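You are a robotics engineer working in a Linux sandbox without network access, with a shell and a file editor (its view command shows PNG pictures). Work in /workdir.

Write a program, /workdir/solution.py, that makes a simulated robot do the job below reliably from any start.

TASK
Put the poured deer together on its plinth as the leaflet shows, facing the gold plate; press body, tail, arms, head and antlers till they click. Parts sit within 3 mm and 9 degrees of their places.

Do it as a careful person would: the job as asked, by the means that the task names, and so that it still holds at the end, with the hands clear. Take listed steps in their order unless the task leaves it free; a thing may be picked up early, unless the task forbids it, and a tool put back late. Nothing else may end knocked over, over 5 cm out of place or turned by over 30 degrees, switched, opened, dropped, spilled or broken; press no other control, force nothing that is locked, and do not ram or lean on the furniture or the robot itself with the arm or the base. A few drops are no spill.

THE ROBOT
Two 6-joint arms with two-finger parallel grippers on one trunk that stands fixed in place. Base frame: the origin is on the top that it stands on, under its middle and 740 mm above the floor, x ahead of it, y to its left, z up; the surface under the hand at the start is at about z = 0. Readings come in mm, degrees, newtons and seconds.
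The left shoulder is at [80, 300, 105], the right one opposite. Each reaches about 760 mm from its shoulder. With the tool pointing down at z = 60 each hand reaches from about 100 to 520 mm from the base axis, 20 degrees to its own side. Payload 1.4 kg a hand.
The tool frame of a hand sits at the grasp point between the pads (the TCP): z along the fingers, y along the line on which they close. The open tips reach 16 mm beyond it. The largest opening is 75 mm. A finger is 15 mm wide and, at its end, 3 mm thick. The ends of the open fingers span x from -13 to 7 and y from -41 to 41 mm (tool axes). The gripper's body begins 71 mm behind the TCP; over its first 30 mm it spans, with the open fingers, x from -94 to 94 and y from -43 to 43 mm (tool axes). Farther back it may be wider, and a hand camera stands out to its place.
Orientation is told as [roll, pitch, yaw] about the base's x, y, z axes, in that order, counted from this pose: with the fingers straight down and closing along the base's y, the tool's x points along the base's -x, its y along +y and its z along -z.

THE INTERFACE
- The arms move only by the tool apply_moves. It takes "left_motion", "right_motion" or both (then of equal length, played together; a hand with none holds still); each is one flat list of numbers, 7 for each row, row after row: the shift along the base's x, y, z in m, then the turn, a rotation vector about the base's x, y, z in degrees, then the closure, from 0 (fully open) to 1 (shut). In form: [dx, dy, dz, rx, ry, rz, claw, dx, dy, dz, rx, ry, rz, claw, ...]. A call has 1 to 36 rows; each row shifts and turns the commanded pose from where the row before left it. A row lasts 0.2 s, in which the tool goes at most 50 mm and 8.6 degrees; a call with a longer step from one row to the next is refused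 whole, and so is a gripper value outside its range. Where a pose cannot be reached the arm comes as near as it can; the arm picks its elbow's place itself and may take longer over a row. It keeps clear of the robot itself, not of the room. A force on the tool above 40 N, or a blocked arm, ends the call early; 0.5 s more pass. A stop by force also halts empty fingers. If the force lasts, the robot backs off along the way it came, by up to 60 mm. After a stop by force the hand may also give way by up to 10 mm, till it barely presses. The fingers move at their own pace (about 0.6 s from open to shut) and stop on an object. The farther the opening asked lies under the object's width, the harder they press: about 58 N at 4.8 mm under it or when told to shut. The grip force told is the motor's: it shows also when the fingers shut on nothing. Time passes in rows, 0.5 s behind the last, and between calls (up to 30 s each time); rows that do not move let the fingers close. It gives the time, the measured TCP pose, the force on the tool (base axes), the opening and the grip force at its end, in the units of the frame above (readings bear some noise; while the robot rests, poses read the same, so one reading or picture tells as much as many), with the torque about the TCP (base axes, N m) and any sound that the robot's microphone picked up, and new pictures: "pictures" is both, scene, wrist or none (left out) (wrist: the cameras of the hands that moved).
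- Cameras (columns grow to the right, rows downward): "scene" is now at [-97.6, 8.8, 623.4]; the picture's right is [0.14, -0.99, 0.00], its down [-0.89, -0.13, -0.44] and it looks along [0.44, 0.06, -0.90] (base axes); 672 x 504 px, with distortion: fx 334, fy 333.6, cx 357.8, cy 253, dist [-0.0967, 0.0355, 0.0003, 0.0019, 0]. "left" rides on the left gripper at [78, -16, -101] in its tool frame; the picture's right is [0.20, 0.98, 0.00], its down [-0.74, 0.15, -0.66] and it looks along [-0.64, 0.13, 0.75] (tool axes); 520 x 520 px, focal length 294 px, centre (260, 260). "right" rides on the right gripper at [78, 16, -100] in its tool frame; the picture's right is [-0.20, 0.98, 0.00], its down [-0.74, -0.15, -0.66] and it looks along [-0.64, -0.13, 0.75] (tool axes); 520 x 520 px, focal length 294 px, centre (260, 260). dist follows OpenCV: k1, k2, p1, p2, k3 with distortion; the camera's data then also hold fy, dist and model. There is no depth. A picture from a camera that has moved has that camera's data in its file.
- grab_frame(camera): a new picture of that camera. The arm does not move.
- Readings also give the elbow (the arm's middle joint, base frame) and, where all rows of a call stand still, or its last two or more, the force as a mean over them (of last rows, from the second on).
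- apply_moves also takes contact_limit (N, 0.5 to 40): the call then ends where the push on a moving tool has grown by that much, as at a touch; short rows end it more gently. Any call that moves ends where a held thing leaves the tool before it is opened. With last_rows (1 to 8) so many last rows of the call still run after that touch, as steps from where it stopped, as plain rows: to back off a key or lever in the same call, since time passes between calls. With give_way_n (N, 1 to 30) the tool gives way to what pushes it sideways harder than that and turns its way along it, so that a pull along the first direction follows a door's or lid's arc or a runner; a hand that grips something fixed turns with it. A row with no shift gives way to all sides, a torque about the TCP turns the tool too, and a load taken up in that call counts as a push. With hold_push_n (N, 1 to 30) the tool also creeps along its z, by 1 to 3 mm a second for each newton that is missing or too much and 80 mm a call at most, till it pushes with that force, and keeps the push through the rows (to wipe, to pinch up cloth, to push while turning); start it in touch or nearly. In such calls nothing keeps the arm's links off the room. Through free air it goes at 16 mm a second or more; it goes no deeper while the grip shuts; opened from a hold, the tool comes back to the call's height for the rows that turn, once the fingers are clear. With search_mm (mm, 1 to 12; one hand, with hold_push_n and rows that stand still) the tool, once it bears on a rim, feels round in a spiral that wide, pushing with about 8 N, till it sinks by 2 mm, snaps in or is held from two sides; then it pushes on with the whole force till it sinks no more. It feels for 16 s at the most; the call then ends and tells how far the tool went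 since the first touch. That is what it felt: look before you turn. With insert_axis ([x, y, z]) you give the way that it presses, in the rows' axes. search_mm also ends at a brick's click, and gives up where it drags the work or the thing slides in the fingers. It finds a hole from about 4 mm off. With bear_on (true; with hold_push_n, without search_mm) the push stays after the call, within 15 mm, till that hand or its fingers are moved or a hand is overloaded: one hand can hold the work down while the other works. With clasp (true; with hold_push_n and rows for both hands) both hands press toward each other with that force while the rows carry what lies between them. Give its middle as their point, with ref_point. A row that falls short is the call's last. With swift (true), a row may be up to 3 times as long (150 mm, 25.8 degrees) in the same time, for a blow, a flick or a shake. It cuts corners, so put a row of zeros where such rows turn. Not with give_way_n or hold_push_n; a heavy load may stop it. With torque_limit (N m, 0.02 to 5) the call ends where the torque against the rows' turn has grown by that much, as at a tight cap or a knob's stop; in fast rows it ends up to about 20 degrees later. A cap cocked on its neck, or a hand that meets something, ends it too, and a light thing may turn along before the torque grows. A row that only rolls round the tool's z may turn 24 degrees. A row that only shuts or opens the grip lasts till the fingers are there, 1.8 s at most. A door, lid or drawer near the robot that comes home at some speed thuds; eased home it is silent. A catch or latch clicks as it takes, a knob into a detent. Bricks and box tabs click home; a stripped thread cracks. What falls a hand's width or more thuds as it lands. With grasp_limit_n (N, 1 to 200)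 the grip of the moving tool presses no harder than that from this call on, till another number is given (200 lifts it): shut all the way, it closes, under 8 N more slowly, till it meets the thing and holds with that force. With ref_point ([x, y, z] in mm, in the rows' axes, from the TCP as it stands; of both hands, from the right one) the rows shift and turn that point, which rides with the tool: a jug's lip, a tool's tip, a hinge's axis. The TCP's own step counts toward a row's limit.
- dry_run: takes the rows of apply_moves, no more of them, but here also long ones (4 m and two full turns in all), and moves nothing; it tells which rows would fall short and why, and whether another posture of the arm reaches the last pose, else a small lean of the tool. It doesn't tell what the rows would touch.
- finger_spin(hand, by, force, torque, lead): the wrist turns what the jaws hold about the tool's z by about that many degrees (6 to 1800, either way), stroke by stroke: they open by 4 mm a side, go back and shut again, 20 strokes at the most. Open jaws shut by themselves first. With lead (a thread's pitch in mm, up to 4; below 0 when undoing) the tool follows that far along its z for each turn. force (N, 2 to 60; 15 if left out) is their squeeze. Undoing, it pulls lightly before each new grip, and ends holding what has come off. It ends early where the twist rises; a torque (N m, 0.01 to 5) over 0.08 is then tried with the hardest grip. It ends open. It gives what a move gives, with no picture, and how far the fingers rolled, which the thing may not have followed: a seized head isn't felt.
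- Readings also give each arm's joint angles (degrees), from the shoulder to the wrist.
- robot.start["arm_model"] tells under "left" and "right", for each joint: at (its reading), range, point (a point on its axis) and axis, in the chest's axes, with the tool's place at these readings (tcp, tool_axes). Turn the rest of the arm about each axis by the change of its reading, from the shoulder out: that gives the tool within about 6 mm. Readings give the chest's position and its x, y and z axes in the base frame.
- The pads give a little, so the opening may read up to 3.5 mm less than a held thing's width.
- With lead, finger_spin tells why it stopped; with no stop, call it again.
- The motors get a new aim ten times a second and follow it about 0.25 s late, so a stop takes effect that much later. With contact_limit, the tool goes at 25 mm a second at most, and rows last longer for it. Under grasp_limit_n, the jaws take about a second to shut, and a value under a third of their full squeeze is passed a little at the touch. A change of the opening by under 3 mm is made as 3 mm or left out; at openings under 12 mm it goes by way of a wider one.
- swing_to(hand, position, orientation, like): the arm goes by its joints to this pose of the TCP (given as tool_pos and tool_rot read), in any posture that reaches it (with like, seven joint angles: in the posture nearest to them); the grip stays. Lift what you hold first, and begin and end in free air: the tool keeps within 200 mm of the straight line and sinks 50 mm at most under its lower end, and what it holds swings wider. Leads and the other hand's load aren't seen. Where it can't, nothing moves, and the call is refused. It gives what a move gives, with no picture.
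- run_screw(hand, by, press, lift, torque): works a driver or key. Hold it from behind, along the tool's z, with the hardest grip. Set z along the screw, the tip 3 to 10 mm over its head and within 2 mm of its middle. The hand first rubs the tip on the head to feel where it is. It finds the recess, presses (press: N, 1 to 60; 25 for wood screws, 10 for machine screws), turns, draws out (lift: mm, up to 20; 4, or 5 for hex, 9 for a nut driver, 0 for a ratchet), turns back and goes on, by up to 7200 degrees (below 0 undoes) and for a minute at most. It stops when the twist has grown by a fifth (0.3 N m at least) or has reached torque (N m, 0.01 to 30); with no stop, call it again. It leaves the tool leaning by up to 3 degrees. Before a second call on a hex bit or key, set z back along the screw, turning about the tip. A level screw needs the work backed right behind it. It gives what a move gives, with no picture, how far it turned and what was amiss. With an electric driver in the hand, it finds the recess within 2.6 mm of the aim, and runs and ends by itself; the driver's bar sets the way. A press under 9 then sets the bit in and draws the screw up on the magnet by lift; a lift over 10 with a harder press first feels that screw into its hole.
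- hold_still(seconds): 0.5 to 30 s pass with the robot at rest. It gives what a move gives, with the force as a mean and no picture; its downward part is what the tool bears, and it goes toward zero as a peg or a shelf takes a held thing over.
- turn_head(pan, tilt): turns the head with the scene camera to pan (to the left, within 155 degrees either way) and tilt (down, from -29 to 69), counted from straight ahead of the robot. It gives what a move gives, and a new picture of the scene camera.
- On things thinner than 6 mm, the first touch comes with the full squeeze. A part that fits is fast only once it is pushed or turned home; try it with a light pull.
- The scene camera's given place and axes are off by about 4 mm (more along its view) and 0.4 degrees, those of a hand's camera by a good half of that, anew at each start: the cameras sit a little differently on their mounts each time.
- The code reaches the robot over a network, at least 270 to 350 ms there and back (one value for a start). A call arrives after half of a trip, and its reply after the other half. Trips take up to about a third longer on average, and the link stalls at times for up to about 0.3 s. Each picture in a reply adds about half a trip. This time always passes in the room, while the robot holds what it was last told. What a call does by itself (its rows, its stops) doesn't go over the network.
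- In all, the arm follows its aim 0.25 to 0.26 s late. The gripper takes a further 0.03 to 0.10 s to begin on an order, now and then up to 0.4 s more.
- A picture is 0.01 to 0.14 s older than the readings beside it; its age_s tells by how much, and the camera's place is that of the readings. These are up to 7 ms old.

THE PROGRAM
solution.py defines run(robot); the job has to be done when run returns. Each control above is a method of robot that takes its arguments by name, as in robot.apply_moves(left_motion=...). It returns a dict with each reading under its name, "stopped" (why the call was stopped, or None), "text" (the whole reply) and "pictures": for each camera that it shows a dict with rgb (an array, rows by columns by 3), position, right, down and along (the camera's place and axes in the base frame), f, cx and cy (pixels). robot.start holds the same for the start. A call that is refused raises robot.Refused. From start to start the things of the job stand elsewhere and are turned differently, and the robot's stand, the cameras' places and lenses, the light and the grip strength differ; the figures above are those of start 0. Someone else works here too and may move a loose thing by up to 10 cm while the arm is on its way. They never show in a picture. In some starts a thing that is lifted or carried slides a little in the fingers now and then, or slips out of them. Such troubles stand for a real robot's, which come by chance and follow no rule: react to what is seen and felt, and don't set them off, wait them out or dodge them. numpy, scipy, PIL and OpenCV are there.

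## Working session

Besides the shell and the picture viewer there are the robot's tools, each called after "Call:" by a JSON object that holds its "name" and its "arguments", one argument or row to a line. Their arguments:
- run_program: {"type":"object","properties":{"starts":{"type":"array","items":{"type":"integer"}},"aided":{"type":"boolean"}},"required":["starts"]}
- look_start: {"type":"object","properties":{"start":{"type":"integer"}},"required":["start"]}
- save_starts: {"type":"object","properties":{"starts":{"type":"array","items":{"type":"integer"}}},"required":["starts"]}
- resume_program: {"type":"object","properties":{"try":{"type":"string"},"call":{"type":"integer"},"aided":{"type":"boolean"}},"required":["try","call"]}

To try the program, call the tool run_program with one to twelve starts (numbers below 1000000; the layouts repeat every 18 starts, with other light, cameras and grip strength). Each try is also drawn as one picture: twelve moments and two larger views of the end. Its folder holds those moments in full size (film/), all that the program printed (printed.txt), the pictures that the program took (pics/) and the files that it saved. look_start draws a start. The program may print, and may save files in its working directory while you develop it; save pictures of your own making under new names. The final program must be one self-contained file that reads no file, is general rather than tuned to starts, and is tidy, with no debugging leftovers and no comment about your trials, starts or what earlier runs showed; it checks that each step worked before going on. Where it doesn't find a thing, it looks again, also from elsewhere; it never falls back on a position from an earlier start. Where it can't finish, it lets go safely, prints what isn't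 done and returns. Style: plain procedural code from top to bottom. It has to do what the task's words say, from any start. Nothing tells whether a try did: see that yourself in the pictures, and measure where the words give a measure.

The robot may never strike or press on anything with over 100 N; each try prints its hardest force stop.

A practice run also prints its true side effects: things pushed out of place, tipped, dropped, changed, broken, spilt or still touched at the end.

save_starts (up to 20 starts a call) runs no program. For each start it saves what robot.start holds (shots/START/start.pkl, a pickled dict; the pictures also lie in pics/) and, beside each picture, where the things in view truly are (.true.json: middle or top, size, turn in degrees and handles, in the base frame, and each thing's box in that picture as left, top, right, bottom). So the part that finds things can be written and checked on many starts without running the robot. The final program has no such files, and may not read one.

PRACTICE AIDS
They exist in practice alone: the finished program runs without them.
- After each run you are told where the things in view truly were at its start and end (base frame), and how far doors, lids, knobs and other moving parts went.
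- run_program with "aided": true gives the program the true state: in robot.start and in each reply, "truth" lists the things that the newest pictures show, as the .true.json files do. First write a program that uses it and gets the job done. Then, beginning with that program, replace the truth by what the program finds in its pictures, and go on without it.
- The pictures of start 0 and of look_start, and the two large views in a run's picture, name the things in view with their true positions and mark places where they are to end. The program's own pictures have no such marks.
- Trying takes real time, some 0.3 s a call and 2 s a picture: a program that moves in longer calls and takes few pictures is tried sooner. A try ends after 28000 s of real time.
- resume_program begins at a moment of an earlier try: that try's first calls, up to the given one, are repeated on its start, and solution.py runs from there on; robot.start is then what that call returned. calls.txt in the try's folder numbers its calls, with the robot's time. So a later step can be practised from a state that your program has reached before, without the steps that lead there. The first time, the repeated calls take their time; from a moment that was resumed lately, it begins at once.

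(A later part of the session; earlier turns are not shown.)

View /workdir/view/a.png

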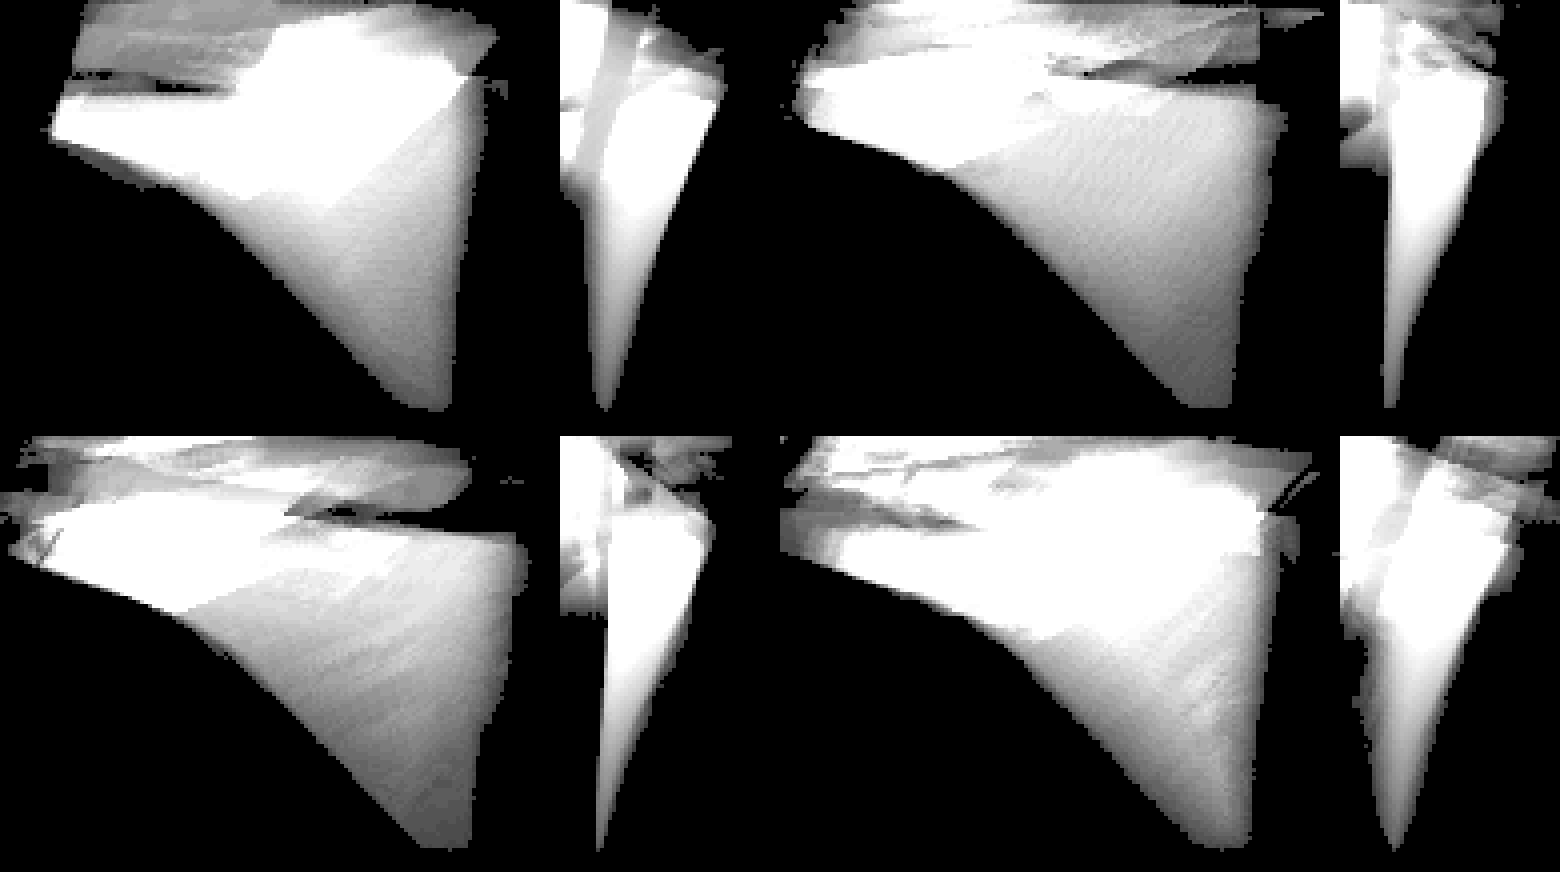

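```bash
cd /workdir && ls -la . src dev runs && cat src/10_geometry.py src/15_kinematics.py
```

```text
.:
total 44
drwxr-xr-x  9 agent agent 4096 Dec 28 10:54 .
drwxr-xr-x 22 root  root  4096 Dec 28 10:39 ..
drwxr-xr-x  2 agent agent 4096 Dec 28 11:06 dev
drwxr-xr-x  2 agent agent 4096 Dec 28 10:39 pics
drwxr-xr-x  7 agent agent 4096 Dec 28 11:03 runs
drwxr-xr-x 20 agent agent 4096 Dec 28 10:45 shots
-rw-r--r--  1 agent agent 4728 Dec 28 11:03 solution.py
drwxr-xr-x  2 agent agent 4096 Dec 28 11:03 src
drwxr-xr-x  3 agent agent 4096 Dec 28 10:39 start0
drwxr-xr-x  2 agent agent 4096 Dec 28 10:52 view

dev:
total 188
drwxr-xr-x 2 agent agent  4096 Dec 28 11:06 .
drwxr-xr-x 9 agent agent  4096 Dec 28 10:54 ..
-rw-r--r-- 1 agent agent  3588 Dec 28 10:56 ba.py
-rw-r--r-- 1 agent agent   230 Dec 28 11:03 base.py
-rw-r--r-- 1 agent agent 14848 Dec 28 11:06 carve.pkl
-rw-r--r-- 1 agent agent  1623 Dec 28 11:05 carve.py
-rw-r--r-- 1 agent agent  1444 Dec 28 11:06 carve2.py
-rw-r--r-- 1 agent agent  1319 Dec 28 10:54 col.py
-rw-r--r-- 1 agent agent   642 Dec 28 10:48 crop.py
-rw-r--r-- 1 agent agent  1093 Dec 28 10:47 e1.py
-rw-r--r-- 1 agent agent  1274 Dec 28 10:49 e2.py
-rw-r--r-- 1 agent agent  1574 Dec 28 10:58 e3.py
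-rw-r--r-- 1 agent agent  1377 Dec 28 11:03 e4.py
-rw-r--r-- 1 agent agent   671 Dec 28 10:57 err1.py
-rw-r--r-- 1 agent agent  2451 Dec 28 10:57 err2.py
-rw-r--r-- 1 agent agent  1154 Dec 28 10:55 fit1.py
-rw-r--r-- 1 agent agent 67290 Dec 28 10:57 fit2.pkl
-rw-r--r-- 1 agent agent  2008 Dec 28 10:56 fit2.py
-rw-r--r-- 1 agent agent  1187 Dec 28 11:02 k1.py
-rw-r--r-- 1 agent agent  1813 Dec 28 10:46 lib0.py
-rw-r--r-- 1 agent agent   820 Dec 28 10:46 mont.py
-rw-r--r-- 1 agent agent  1538 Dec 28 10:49 mv0.py
-rw-r--r-- 1 agent agent  3667 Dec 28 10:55 shapes.py
-rw-r--r-- 1 agent agent  1010 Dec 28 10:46 t1.py
-rw-r--r-- 1 agent agent   987 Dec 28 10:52 t2.py
-rw-r--r-- 1 agent agent   683 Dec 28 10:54 t3.py
-rw-r--r-- 1 agent agent   678 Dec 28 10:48 tile.py
-rw-r--r-- 1 agent agent  1955 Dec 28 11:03 util.py

runs:
total 28
drwxr-xr-x 7 agent agent 4096 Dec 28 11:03 .
drwxr-xr-x 9 agent agent 4096 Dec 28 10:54 ..
drwxr-xr-x 3 agent agent 4096 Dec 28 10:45 002_start1
drwxr-xr-x 4 agent agent 4096 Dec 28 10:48 003_start1
drwxr-xr-x 4 agent agent 4096 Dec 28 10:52 004_start12
drwxr-xr-x 4 agent agent 4096 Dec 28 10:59 005_start2
drwxr-xr-x 4 agent agent 4096 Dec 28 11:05 006_start2

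src:
total 44
drwxr-xr-x 2 agent agent 4096 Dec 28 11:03 .
drwxr-xr-x 9 agent agent 4096 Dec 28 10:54 ..
-rw-r--r-- 1 agent agent 3101 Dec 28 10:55 10_geometry.py
-rw-r--r-- 1 agent agent 4127 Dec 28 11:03 15_kinematics.py
-rw-r--r-- 1 agent agent 9303 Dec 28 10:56 30_vision.py
-rw-r--r-- 1 agent agent 9552 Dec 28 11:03 40_belief.py
import cv2
import numpy as np
from scipy.spatial import ConvexHull
from scipy.spatial.transform import Rotation

# ---------------------------------------------------------------- geometry
# Lengths are in mm and angles in degrees. A pose is a 4 x 4 matrix.

UP = np.array([0.0, 0.0, 1.0])


def unit(v):
    return np.asarray(v, float) / np.linalg.norm(v)


def turn(vector):
    """The rotation matrix of a rotation vector."""
    return cv2.Rodrigues(np.radians(np.asarray(vector, float)))[0]


def turn_vector(R):
    return Rotation.from_matrix(R[:3, :3]).as_rotvec(degrees=True)


def frame(at=(0, 0, 0), R=np.eye(3)):
    T = np.eye(4)
    T[:3, :3], T[:3, 3] = R, at
    return T


def standing(x, y, z=0.0, yaw=0.0):
    return frame((x, y, z), turn((0, 0, yaw)))


def inverse(T):
    return frame(-T[:3, :3].T @ T[:3, 3], T[:3, :3].T)


def apply(T, points):
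    return np.asarray(points, float) @ T[:3, :3].T + T[:3, 3]


def nudged(T, step):
    """T shifted by step[:3] and turned about its own origin by step[3:], in the outer axes."""
    return frame(T[:3, 3] + step[:3], turn(step[3:6]) @ T[:3, :3])


def raised(T, height):
    return frame((0, 0, height)) @ T


def difference(A, B):
    """The step that nudges B onto A."""
    return np.r_[A[:3, 3] - B[:3, 3], turn_vector(A[:3, :3] @ B[:3, :3].T)]


def heading(v):
    return np.degrees(np.arctan2(v[1], v[0]))


def wrapped(angle):
    return (angle + 180) % 360 - 180


def angle_between(a, b):
    return np.degrees(np.arccos(np.clip(unit(a) @ unit(b), -1, 1)))


# ---------------------------------------------------------------- convex solids


def ring(z, a, b=None, at=(0, 0), n=48):
    t = np.arange(n) * 2 * np.pi / n
    return np.c_[at[0] + a * np.cos(t), at[1] + (b or a) * np.sin(t), np.full(n, z)]


def loft(*rings, at=(0, 0), n=48):
    """A solid through level ellipses, each given as (z, half width[, half depth])."""
    return np.vstack([ring(*r, at=at, n=n) for r in rings])


def egg(centre, radii, lean=(0, 0, 0), lowest=-88):
    t = np.radians(np.linspace(lowest, 88, 17))
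    ball = loft(*zip(np.sin(t), np.cos(t)), n=24)
    return (ball * radii) @ turn(lean).T + centre


def oblong(z, a, b, at=(0, 0)):
    return np.array([(at[0] + i * a, at[1] + j * b, z) for i, j in ((1, 1), (-1, 1), (-1, -1), (1, -1))])


def block(*levels, at=(0, 0)):
    """A solid through level rectangles, each given as (z, half width, half depth)."""
    return np.vstack([oblong(*level, at=at) for level in levels])


def make_shape(solids, marks=()):
    """solids: (colour, corners) of convex pieces; marks: (colour, outline) of spots that face upward."""
    pieces, first = [], 0
    for is_solid, group in ((True, solids), (False, marks)):
        for colour, corners in group:
            planes = np.unique(ConvexHull(corners).equations.round(4), axis=0) if is_solid else None
            pieces.append({"colour": colour, "index": np.arange(first, first + len(corners)), "planes": planes})
            first += len(corners)
    return {"pieces": pieces, "corners": np.vstack([c for _, c in (*solids, *marks)])}
# ---------------------------------------------------------------- the robot's arms

HANDS = ("left", "right")
SIDE = {"left": 1, "right": -1}
FINGERS_DOWN = np.diag([-1.0, 1.0, -1.0])
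SHOULDER_OUT, UPPER_ARM, FOREARM, FOREARM_BEND, WRIST_LINK = 20.1, 264.0, 252.0, 13.73, 73.6
WRIST_IN_TOOL = np.array([-44.0, 0.0, -166.5])
JOINT_LOW = np.array([-148.0, -88, 2, -88, 2, -118])
JOINT_HIGH = np.array([173.0, 118, 175, 88, 178, 118])


def other(hand):
    return "right" if hand == "left" else "left"


def arm_base(hand):
    return np.array([60.0, 300.0 * SIDE[hand], 105.0])


def about(axis, degrees):
    """Rotation matrices about x, y or z (0, 1, 2), for one angle or an array of them."""
    c, s = np.cos(np.radians(degrees)), np.sin(np.radians(degrees))
    R = np.zeros(np.shape(degrees) + (3, 3))
    i, j = (axis + 1) % 3, (axis + 2) % 3
    R[..., axis, axis], R[..., i, i], R[..., j, j], R[..., j, i], R[..., i, j] = 1, c, c, s, -s
    return R


def tool_axes(azimuth, tilt):
    """Fingers tilted from straight down toward the azimuth, with the camera on the side away from it."""
    return about(2, azimuth) @ about(1, -tilt) @ FINGERS_DOWN


def arm_points(hand, q):
    """Shoulder, elbow, end of the forearm and wrist, and the tool's pose, at the joint angles q[..., 6]."""
    q1, q2, q3, q4, q5, q6 = np.moveaxis(q, -1, 0)
    plane = about(2, -SIDE[hand] * q1)
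    link = plane @ about(1, q2 + q3 + q4 - 180)
    shoulder = arm_base(hand) + SHOULDER_OUT * plane[..., 0]
    elbow = shoulder + UPPER_ARM * (plane @ about(1, q2))[..., 2]
    forearm_end = elbow + FOREARM * (plane @ about(1, q2 + q3 - FOREARM_BEND))[..., 2]
    wrist = forearm_end - WRIST_LINK * link[..., 2]
    T = np.zeros(np.shape(q1) + (4, 4))
    T[..., :3, :3] = link @ about(0, SIDE[hand] * (q5 - 90)) @ about(2, SIDE[hand] * q6) @ FINGERS_DOWN
    T[..., :3, 3] = wrist - T[..., :3, :3] @ WRIST_IN_TOOL
    T[..., 3, 3] = 1
    return np.stack([shoulder, elbow, forearm_end, wrist], -2), T


def tool_at(hand, q):
    return arm_points(hand, q)[1]


def joints_for(hand, T):
    """The joint angles for the tool poses T[..., 4, 4]; poses out of reach get an elbow angle out of range."""
    wrist = T[..., :3, 3] + T[..., :3, :3] @ WRIST_IN_TOOL - arm_base(hand)
    swing = np.degrees(np.arctan2(wrist[..., 1], wrist[..., 0]))
    M = about(2, -swing) @ T[..., :3, :3] @ FINGERS_DOWN
    pitch = np.arctan2(M[..., 0, 2], M[..., 2, 2])
    sideways = -np.degrees(np.arcsin(np.clip(M[..., 1, 2], -1, 1)))
    roll = np.degrees(np.arctan2(M[..., 1, 0], M[..., 1, 1]))
    out = np.hypot(wrist[..., 0], wrist[..., 1]) - SHOULDER_OUT + WRIST_LINK * np.sin(pitch)
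    high = wrist[..., 2] + WRIST_LINK * np.cos(pitch)
    cosine = (out ** 2 + high ** 2 - UPPER_ARM ** 2 - FOREARM ** 2) / (2 * UPPER_ARM * FOREARM)
    bend = np.arccos(np.clip(cosine, -1, 1))
    q2 = np.degrees(np.arctan2(out, high) - np.arctan2(FOREARM * np.sin(bend), UPPER_ARM + FOREARM * np.cos(bend)))
    q3 = np.degrees(bend) + FOREARM_BEND - 100 * np.maximum(cosine - 1, 0)
    side = SIDE[hand]
    return np.stack([-side * swing, q2, q3, np.degrees(pitch) + 180 - q2 - q3, 90 + side * sideways, side * roll], -1)


def joint_room(q):
    """How far the joints are from their stops; a nearly straight elbow or a sharply bent wrist counts as one."""
    low, high = np.maximum(JOINT_LOW, (-100, -70, 26, -88, 22, -118)), np.minimum(JOINT_HIGH, (125, 100, 150, 88, 158, 118))
    return np.minimum(q - low, high - q).min(-1)


def gravity_load(hand, q):
    """Roughly the torques (N m) that the arm's own weight puts on joints 2 to 5."""
    (shoulder, elbow, forearm_end, wrist), T = arm_points(hand, q)
    masses = ((1.4, (shoulder + elbow) / 2), (1.0, (elbow + forearm_end) / 2), (0.8, wrist), (0.7, wrist + 90 * T[:3, 2]))
    across = about(2, -SIDE[hand] * q[0])[:, 1]
    axes = (across, across, across, SIDE[hand] * np.cross(across, unit(forearm_end - wrist)))
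    return np.array([sum(0.0098 * m * np.cross(UP, at - joint) @ axes[i] for m, at in masses[i:])
                     for i, joint in enumerate((shoulder, elbow, forearm_end, wrist))])
```

```bash
cd /workdir && cat src/30_vision.py src/40_belief.py
```

```text
# ---------------------------------------------------------------- pictures

# Hue, its tolerance, and the saturations at which a pixel begins to count and counts fully.
TINTS = {
    "red": (-2, 14, 0.30, 0.55),
    "orange": (35, 17, 0.30, 0.60),
    "gold": (41, 14, 0.42, 0.65),
    "wood": (34, 11, 0.14, 0.28),
    "green": (118, 36, 0.07, 0.20),
    "teal": (184, 26, 0.06, 0.17),
    "blue": (230, 16, 0.25, 0.50),
    "purple": (269, 24, 0.08, 0.22),
    "pink": (-28, 24, 0.05, 0.15),
}


def make_view(picture):
    """A camera's picture, balanced so that the table comes out neutral and about 1 bright."""
    rgb = picture["rgb"].astype(np.float32) + 4
    some = rgb[::4, ::4].reshape(-1, 3)
    plain = some[(some.max(1) < 1.45 * some.min(1)) & (some.mean(1) > 90) & (some.max(1) < 250)]
    if len(plain) < 50:
        plain = some
    level = plain.mean(1, keepdims=True)
    rgb /= (np.median(plain / level, axis=0) * np.median(level)).astype(np.float32)
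    axes = np.array([picture["right"], picture["down"], picture["along"]], float).T
    return {
        "rgb": rgb,
        "pose": frame(picture["position"], Rotation.from_matrix(axes).as_matrix()),
        "focal": np.array([picture["f"], picture.get("fy", picture["f"])]),
        "centre": np.array([picture["cx"], picture["cy"]]) - 0.5,
        "dist": picture.get("dist"),
    }


def project(view, points):
    """Pixels of points that are given in the camera's frame."""
    p = points[..., :2] / np.maximum(points[..., 2:], 1.0)
    if view["dist"] is not None:
        k1, k2, p1, p2, k3 = view["dist"]
        x, y = np.moveaxis(np.clip(p, -1.6, 1.6), -1, 0)
        r2 = x * x + y * y
        k = 1 + r2 * (k1 + r2 * (k2 + r2 * k3))
        p = np.stack([x * k + 2 * p1 * x * y + p2 * (r2 + 2 * x * x), y * k + p1 * (r2 + 2 * y * y) + 2 * p2 * x * y], -1)
    return p * view["focal"] + view["centre"]


def pixel_ray(view, pixel):
    (fx, fy), (cx, cy) = view["focal"], view["centre"]
    K = np.array([[fx, 0, cx], [0, fy, cy], [0, 0, 1]])
    x, y = cv2.undistortPoints(np.array([[pixel]], float), K, view["dist"])[0, 0]
    return view["pose"][:3, :3] @ unit((x, y, 1))


def pixel_at_height(view, pixel, z):
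    eye, ray = view["pose"][:3, 3], pixel_ray(view, pixel)
    return eye + ray * (z - eye[2]) / min(ray[2], -1e-3)


def likeness(rgb, colour):
    """How much each pixel has the colour, from 0 to 1."""
    r, g, b = np.moveaxis(rgb, -1, 0)
    top = np.maximum(np.maximum(r, g), b)
    x, y = r - (g + b) / 2, (g - b) * 0.866
    saturation = np.hypot(x, y) / (top + 0.05)
    if colour in ("black", "hole"):
        return np.clip((0.85 - top) / 0.3, 0, 1) * (1 if colour == "hole" else np.clip(3 - 10 * saturation, 0, 1))
    if colour == "white":
        return np.clip((top - 0.6) / 0.8, 0, 1) * np.clip(2.2 - 10 * saturation, 0, 1)
    hue, tolerance, faint, full = TINTS[colour]
    off = np.abs(wrapped(np.degrees(np.arctan2(y, x)) - hue))
    return np.clip((saturation - faint) / (full - faint), 0, 1) * np.clip(3 - 2 * off / tolerance, 0, 1)


def sample(image, pixels):
    pixels = pixels.astype(np.float32)
    return cv2.remap(image, pixels[..., 0], pixels[..., 1], cv2.INTER_CUBIC, borderMode=cv2.BORDER_REPLICATE)


# ---------------------------------------------------------------- outlines of known shapes


def ray_span(planes, eye, points):
    """Where the rays from eye (0) through points (1) enter and leave a convex solid."""
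    height = planes[:, :3] @ eye + planes[:, 3]
    slope = (points - eye) @ planes[:, :3].T
    t = -height / np.where(np.abs(slope) < 1e-9, 1e-9, slope)
    return np.where(slope < 0, t, 0).max(1), np.where(slope >= 0, t, 1e9).min(1)


def outlines(view, things, spacing=2.5):
    """The visible outline points of things, each given as (shape, pose in the camera's frame)."""
    size = np.array(view["rgb"].shape[1::-1])
    rows, covers = [], []
    for number, (shape, T) in enumerate(things):
        in_camera = apply(T, shape["corners"])
        pixels = project(view, in_camera)
        for piece in shape["pieces"]:
            index = piece["index"]
            low, high = pixels[index].min(0), pixels[index].max(0)
            if in_camera[index, 2].min() < 10 or (high < 0).any() or (low > size).any():
                continue
            if piece["planes"] is not None:
                covers.append((number, piece, inverse(T), low - 4, high + 4))
            elif T[:3, 2] @ unit(in_camera[index[0]]) > -0.2:
                continue
            if piece["colour"] is None:
                continue
            a = index[cv2.convexHull(pixels[index].astype(np.float32), returnPoints=False)[:, 0]]
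            b = np.roll(a, -1)
            side = pixels[b] - pixels[a]
            length = np.linalg.norm(side, axis=1) + 1e-9
            end = np.cumsum(length)
            along = np.arange(spacing / 2, end[-1], max(spacing, end[-1] / 160))
            k = np.searchsorted(end, along)
            share = 1 - (end[k] - along) / length[k]
            point = in_camera[a[k]] + (in_camera[b[k]] - in_camera[a[k]]) * share[:, None]
            normal = side[k, ::-1] * (1, -1) / length[k, None]
            rows.append((np.full(len(k), number), np.full(len(k), id(piece)), np.full(len(k), piece["colour"], "U8"),
                         a[k], b[k], share, point, normal))
    if not rows:
        return None
    names = ("thing", "piece", "colour", "a", "b", "share", "point", "normal")
    line = {name: np.concatenate(column) for name, column in zip(names, zip(*rows))}
    pixel = line["pixel"] = project(view, line["point"])
    keep = ((pixel > 3) & (pixel < size - 4)).all(1)
    outward = np.c_[line["normal"], np.zeros(len(pixel))] * line["point"][:, 2:] / view["focal"][0]
    for number, piece, back, low, high in covers:
        near = np.flatnonzero(keep & ((pixel > low) & (pixel < high)).all(1) & (line["piece"] != id(piece)))
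        if not len(near):
            continue
        for offset in (-1.5, 2.0):
            enter, leave = ray_span(piece["planes"], back[:3, 3], apply(back, line["point"][near] + offset * outward[near]))
            in_front = enter < np.where(line["colour"][near] == "hole", 0.96, 0.99)
            keep[near[(enter < leave) & (in_front | (offset > 0) & (line["colour"][near] == piece["colour"]))]] = False
    return {name: column[keep] for name, column in line.items()} if keep.any() else None


def edge_scores(view, line, reach):
    """How well each spot along each outline point's normal does as that edge."""
    steps = np.arange(-reach - 3, reach + 3.01, 0.5)
    rgb = sample(view["rgb"], line["pixel"][:, None] + line["normal"][:, None] * steps[None, :, None])
    change = rgb[:, 7:-5] - rgb[:, 5:-7]
    grey = change.mean(2)
    strength = np.sqrt(grey ** 2 + 1.5 * ((change - grey[..., None]) ** 2).sum(2))
    fitness = np.full(strength.shape, 0.6)
    for colour in set(line["colour"]) - {"steel"}:
        rows = line["colour"] == colour
        like = likeness(rgb[rows], colour)
        inside, outside = (like[:, 1:-11] + like[:, 3:-9]) / 2, (like[:, 9:-3] + like[:, 11:-1]) / 2
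        fitness[rows] = np.clip(inside - outside, 0, 1)
        if colour == "hole":
            strength[rows] = np.maximum(grey[rows], 0)
            fitness[rows] = inside * (1 - outside / 2)
    return steps[6:-6], strength, fitness


def find_edges(view, line, reach):
    """For each outline point: how far along its normal the edge lies, and how sure that is."""
    steps, strength, fitness = edge_scores(view, line, reach)
    peak = np.zeros(strength.shape, bool)
    peak[:, 1:-1] = (strength[:, 1:-1] >= strength[:, :-2]) & (strength[:, 1:-1] > strength[:, 2:])
    score = peak * np.sqrt(np.minimum(strength, 0.5)) * fitness * np.minimum(strength / 0.08, 1)
    best = np.clip((score * np.exp(-0.7 * (steps / reach) ** 2)).argmax(1), 1, len(steps) - 2)
    rows = np.arange(len(best))
    before, at, after = (strength[rows, best + i] for i in (-1, 0, 1))
    fine = np.clip((after - before) / (2 * np.maximum(2 * at - before - after, 1e-6)), -0.5, 0.5)
    return steps[best] + 0.5 * fine, np.clip(score[rows, best] / 0.25, 0, 1)


def best_shift(view, line, radius):
    """The shift in pixels that lays the outline best on its colours, and how well it fits there (0 to 1)."""
    margin = radius + 6
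    low = np.floor(line["pixel"].min(0)).astype(int) - 4
    size = np.ceil(line["pixel"].max(0)).astype(int) + 5 - low
    padded = cv2.copyMakeBorder(view["rgb"], *[margin] * 4, cv2.BORDER_CONSTANT, value=(1, 1, 1))
    (x, y), (width, height) = low + margin - radius, size + 2 * radius
    window = padded[y:y + height, x:x + width]
    score = np.zeros((2 * radius + 1,) * 2, np.float32)
    for colour in set(line["colour"]) - {"steel"}:
        rows = line["colour"] == colour
        stencil = np.zeros(size[::-1], np.float32)
        for offset in (-2.5, -1.2, 1.2, 2.5):
            x, y = np.round(line["pixel"][rows] + offset * line["normal"][rows] - low).astype(int).T
            np.add.at(stencil, (y, x), -0.5 * np.sign(offset))
        score += cv2.matchTemplate(likeness(window, colour).astype(np.float32), stencil, cv2.TM_CCORR)
    _, best, _, at = cv2.minMaxLoc(score)
    return np.array(at) - radius, best / max((line["colour"] != "steel").sum(), 1)
# ---------------------------------------------------------------- what the robot believes
# One Kalman filter holds the errors of both arms and the poses of all things. Each thing's
# pose is kept relative to what carries it: the table, the plinth, the rack or a hand.

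BASE, ZEROS, SAG, MOUNT, WOBBLE = slice(0, 6), slice(6, 12), slice(12, 16), slice(16, 22), slice(22, 28)
ARM_DOUBT = np.r_[6, 6, 4, 0.8, 0.8, 0.8, 1, 1, 1, 2.5, 2.5, 2, 0.03, 0.06, 0.3, 0.5,
                  2.2, 2.2, 2.2, 0.3, 0.3, 0.3, 0.6, 0.6, 0.5, 0.12, 0.12, 0.12]
USUAL_SAG = (0.045, 0.05, 0.5, 0.9)

things = {}
hands = {}
belief = {}


def start_belief(reply):
    things.clear()
    slots = np.arange(2 * len(ARM_DOUBT) + 6 * len(SHAPES))
    belief["mean"], belief["cov"] = np.zeros(len(slots)), np.eye(len(slots))
    for number, hand in enumerate(HANDS):
        slot = slots[number * len(ARM_DOUBT):][:len(ARM_DOUBT)]
        read = read_pose(reply, hand)
        mount = inverse(read) @ make_view(reply["pictures"][hand])["pose"]
        hands[hand] = {"slot": slot, "read": read, "aim": read, "looked": read, "mount": mount,
                       "width": reply[hand + "_grip_width"], "closure": 0.0}
        belief["mean"][slot[SAG]] = USUAL_SAG
        belief["cov"][slot, slot] = ARM_DOUBT ** 2
    belief["slots"] = dict(zip(SHAPES, slots[2 * len(ARM_DOUBT):].reshape(-1, 6)))


def read_pose(reply, hand):
    R = Rotation.from_euler("xyz", reply[hand + "_tool_rot"], degrees=True).as_matrix()
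    return frame(reply[hand + "_tool_pos"], R @ FINGERS_DOWN)


def bent_joints(hand, q, error):
    return error[ZEROS] + np.r_[0, error[SAG] * gravity_load(hand, q), 0]


def base_error(hand, error):
    return nudged(frame(arm_base(hand)), error[BASE]) @ frame(-arm_base(hand))


def true_tool(hand, x):
    """Where the tool is, given where it is read and the arm's errors."""
    error = x[hands[hand]["slot"]]
    q = joints_for(hand, hands[hand]["read"])
    return nudged(base_error(hand, error) @ tool_at(hand, q + bent_joints(hand, q, error)), error[WOBBLE])


def joints_to_read(hand, T):
    """The joint readings at which the tool truly is at T."""
    error = belief["mean"][hands[hand]["slot"]]
    q = joints_for(hand, inverse(base_error(hand, error)) @ nudged(T, -error[WOBBLE]))
    return q - bent_joints(hand, q - bent_joints(hand, q, error), error)


def pose_of(name, x=None):
    """The pose of a thing, of a hand's tool, or of a hand's camera, which is named (hand, "camera")."""
    x = belief["mean"] if x is None else x
    if name is None:
        return np.eye(4)
    if name in HANDS:
        return true_tool(name, x)
    if isinstance(name, tuple):
        hand = hands[name[0]]
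        return true_tool(name[0], x) @ nudged(hand["mount"], x[hand["slot"]][MOUNT])
    return pose_of(things[name]["on"], x) @ nudged(things[name]["pose"], x[belief["slots"][name]])


def slots_of(name):
    if name is None:
        return np.zeros(0, int)
    if name in HANDS or isinstance(name, tuple):
        return hands[name if name in HANDS else name[0]]["slot"]
    return np.r_[belief["slots"][name], slots_of(things[name]["on"])]


def pose_slopes(name):
    """How the pose changes with each entry of the belief: shift and turn about the base frame's origin."""
    if name in things:
        slopes = pose_slopes(things[name]["on"])
        varied = belief["slots"][name]
    else:
        slopes = np.zeros((6, len(belief["mean"])))
        varied = slots_of(name)
    back = inverse(pose_of(name))
    for i in varied:
        x = belief["mean"].copy()
        x[i] += 0.01
        D = pose_of(name, x) @ back
        slopes[:, i] = np.r_[D[:3, 3], D[2, 1], D[0, 2], D[1, 0]] / 0.01
    return slopes


def place_thing(name, on, pose, doubt):
    """Forget what was known of a thing and put it at pose on its carrier."""
    things[name] = {**things.get(name, {}), "on": on, "pose": pose}
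    slot = belief["slots"][name]
    belief["mean"][slot] = belief["cov"][slot] = belief["cov"][:, slot] = 0
    belief["cov"][slot, slot] = np.square(doubt)


def add_doubt(name, doubt):
    slot = belief["slots"][name]
    belief["cov"][slot, slot] += np.square(doubt)


def fade_wobble(hand):
    """What the model of the arm leaves unexplained changes as the arm moves on."""
    step = difference(hands[hand]["read"], hands[hand]["looked"])
    kept = 0.97 * np.exp(-np.linalg.norm(step * (1, 1, 1, 3, 3, 3)) / 150)
    slot = hands[hand]["slot"][WOBBLE]
    belief["mean"][slot] *= kept
    belief["cov"][slot] *= kept
    belief["cov"][:, slot] *= kept
    belief["cov"][slot, slot] += (1 - kept ** 2) * ARM_DOUBT[WOBBLE] ** 2
    hands[hand]["looked"] = hands[hand]["read"]


def fingers_of(hand):
    """Shape, carrier and pose on it of a hand's fingers."""
    return [(FINGERS[side], hand, frame((0, side * hands[hand]["width"] / 2, 0))) for side in (-1, 1)]


def seen_outlines(hand, view, names):
    """The outlines, in a hand's picture, of the named things and of the fingers, with everything else hiding them."""
    back = inverse(pose_of((hand, "camera")))
    items = [(SHAPES[name], name, np.eye(4)) for name in things] + fingers_of(hand) + fingers_of(other(hand))
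    poses = {name: back @ pose_of(name) for name in (*things, *HANDS)}
    line = outlines(view, [(shape, poses[name] @ T) for shape, name, T in items])
    if line is None:
        return {}
    owner = np.array([name for _, name, _ in items])[line["thing"]]
    return {name: {key: column[owner == name] for key, column in line.items()}
            for name in names if (owner == name).sum() >= 12}


def pixel_slopes(hand, view, points, directions, slopes):
    """How the pixels of points (camera frame) move along directions; slopes is the thing's less the camera's."""
    camera = pose_of((hand, "camera"))
    pull = np.c_[directions, -(directions * points[:, :2]).sum(1) / points[:, 2]] * view["focal"][0] / points[:, 2:]
    pull = pull @ camera[:3, :3].T
    return np.c_[pull, np.cross(apply(camera, points), pull)] @ slopes


def absorb(prior, rows, misses):
    """Set the belief to the prior, corrected by measurements that are scaled to unit noise."""
    mean, cov = prior
    A, b = np.vstack(rows), np.concatenate(misses)
    root = np.linalg.cholesky(cov + 1e-9 * np.eye(len(mean)))
    B = A @ root
    gain = root @ np.linalg.inv(np.eye(len(mean)) + B.T @ B)
    belief["mean"] = mean + gain @ (B.T @ (b + A @ (belief["mean"] - mean)))
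    belief["cov"] = gain @ root.T


def match_roughly(hand, view, name, slopes, widen):
    """Where a thing's place in the picture is in doubt, find it by its colours and pull the belief there."""
    line = seen_outlines(hand, view, [name]).get(name)
    if line is None:
        return None
    A = pixel_slopes(hand, view, np.tile(line["point"].mean(0), (2, 1)), np.eye(2), slopes)
    spread = np.sqrt(np.linalg.eigvalsh(A @ belief["cov"] @ A.T).max())
    if spread < 1.5 and not widen:
        return None
    shift, fit = best_shift(view, line, int(min(3 * spread + 4 + widen, 90)))
    if fit < 0.25:
        return None
    absorb((belief["mean"], belief["cov"]), [A / 2], [shift / 2])
    return fit


def match_edges(views, names, slopes, prior, reaches):
    """Fit the belief to the edges in the pictures; tells for each thing the share of its outline that was met."""
    for reach in reaches:
        rows, misses, met = [], [], {}
        for hand, view in views.items():
            for name, line in seen_outlines(hand, view, names).items():
                offset, sure = find_edges(view, line, reach)
                weight = np.sqrt(sure / (1 + (offset / max(0.6, reach / 3)) ** 2))
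                A = pixel_slopes(hand, view, line["point"], line["normal"], slopes[name] - slopes[hand, "camera"])
                A, b = A * weight[:, None], offset * weight
                # Blur makes a whole outline look a little fat or lean, which must not count as depth.
                damping = (1 - 1 / np.sqrt(1 + 0.3 ** 2 * weight @ weight)) / max(weight @ weight, 1e-9)
                rows.append(A - damping * np.outer(weight, weight @ A))
                misses.append(b - damping * weight * (weight @ b))
                met.setdefault(name, []).append((sure > 0.3) & (np.abs(offset) < 1.2))
        if not rows:
            return {}
        absorb(prior, rows, misses)
    return {name: (np.concatenate(hits).mean(), len(np.concatenate(hits))) for name, hits in met.items()}


def take_in(views, names, widen=0):
    """Update the belief from hand pictures. Gives the named things whose outlines were found."""
    for hand in views:
        fade_wobble(hand)
    prior = belief["mean"].copy(), belief["cov"].copy()
    names = list(names)
    slopes = {name: pose_slopes(name) for name in (*names, *[(hand, "camera") for hand in views])}
    while names:
        for hand, view in views.items():
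            for name in list(seen_outlines(hand, view, names)):
                match_roughly(hand, view, name, slopes[name] - slopes[hand, "camera"], widen)
        met = match_edges(views, names, slopes, prior, (7, 5, 4, 3, 2, 2))
        missed = [name for name in met if met[name][0] < 0.45]
        if not missed:
            break
        names.remove(min(missed, key=lambda name: met[name][0]))
        belief["mean"], belief["cov"] = prior[0].copy(), prior[1].copy()
        met = {}
    for name in things:
        slot = belief["slots"][name]
        things[name]["pose"] = nudged(things[name]["pose"], belief["mean"][slot])
        belief["mean"][slot] = 0
    return met
```

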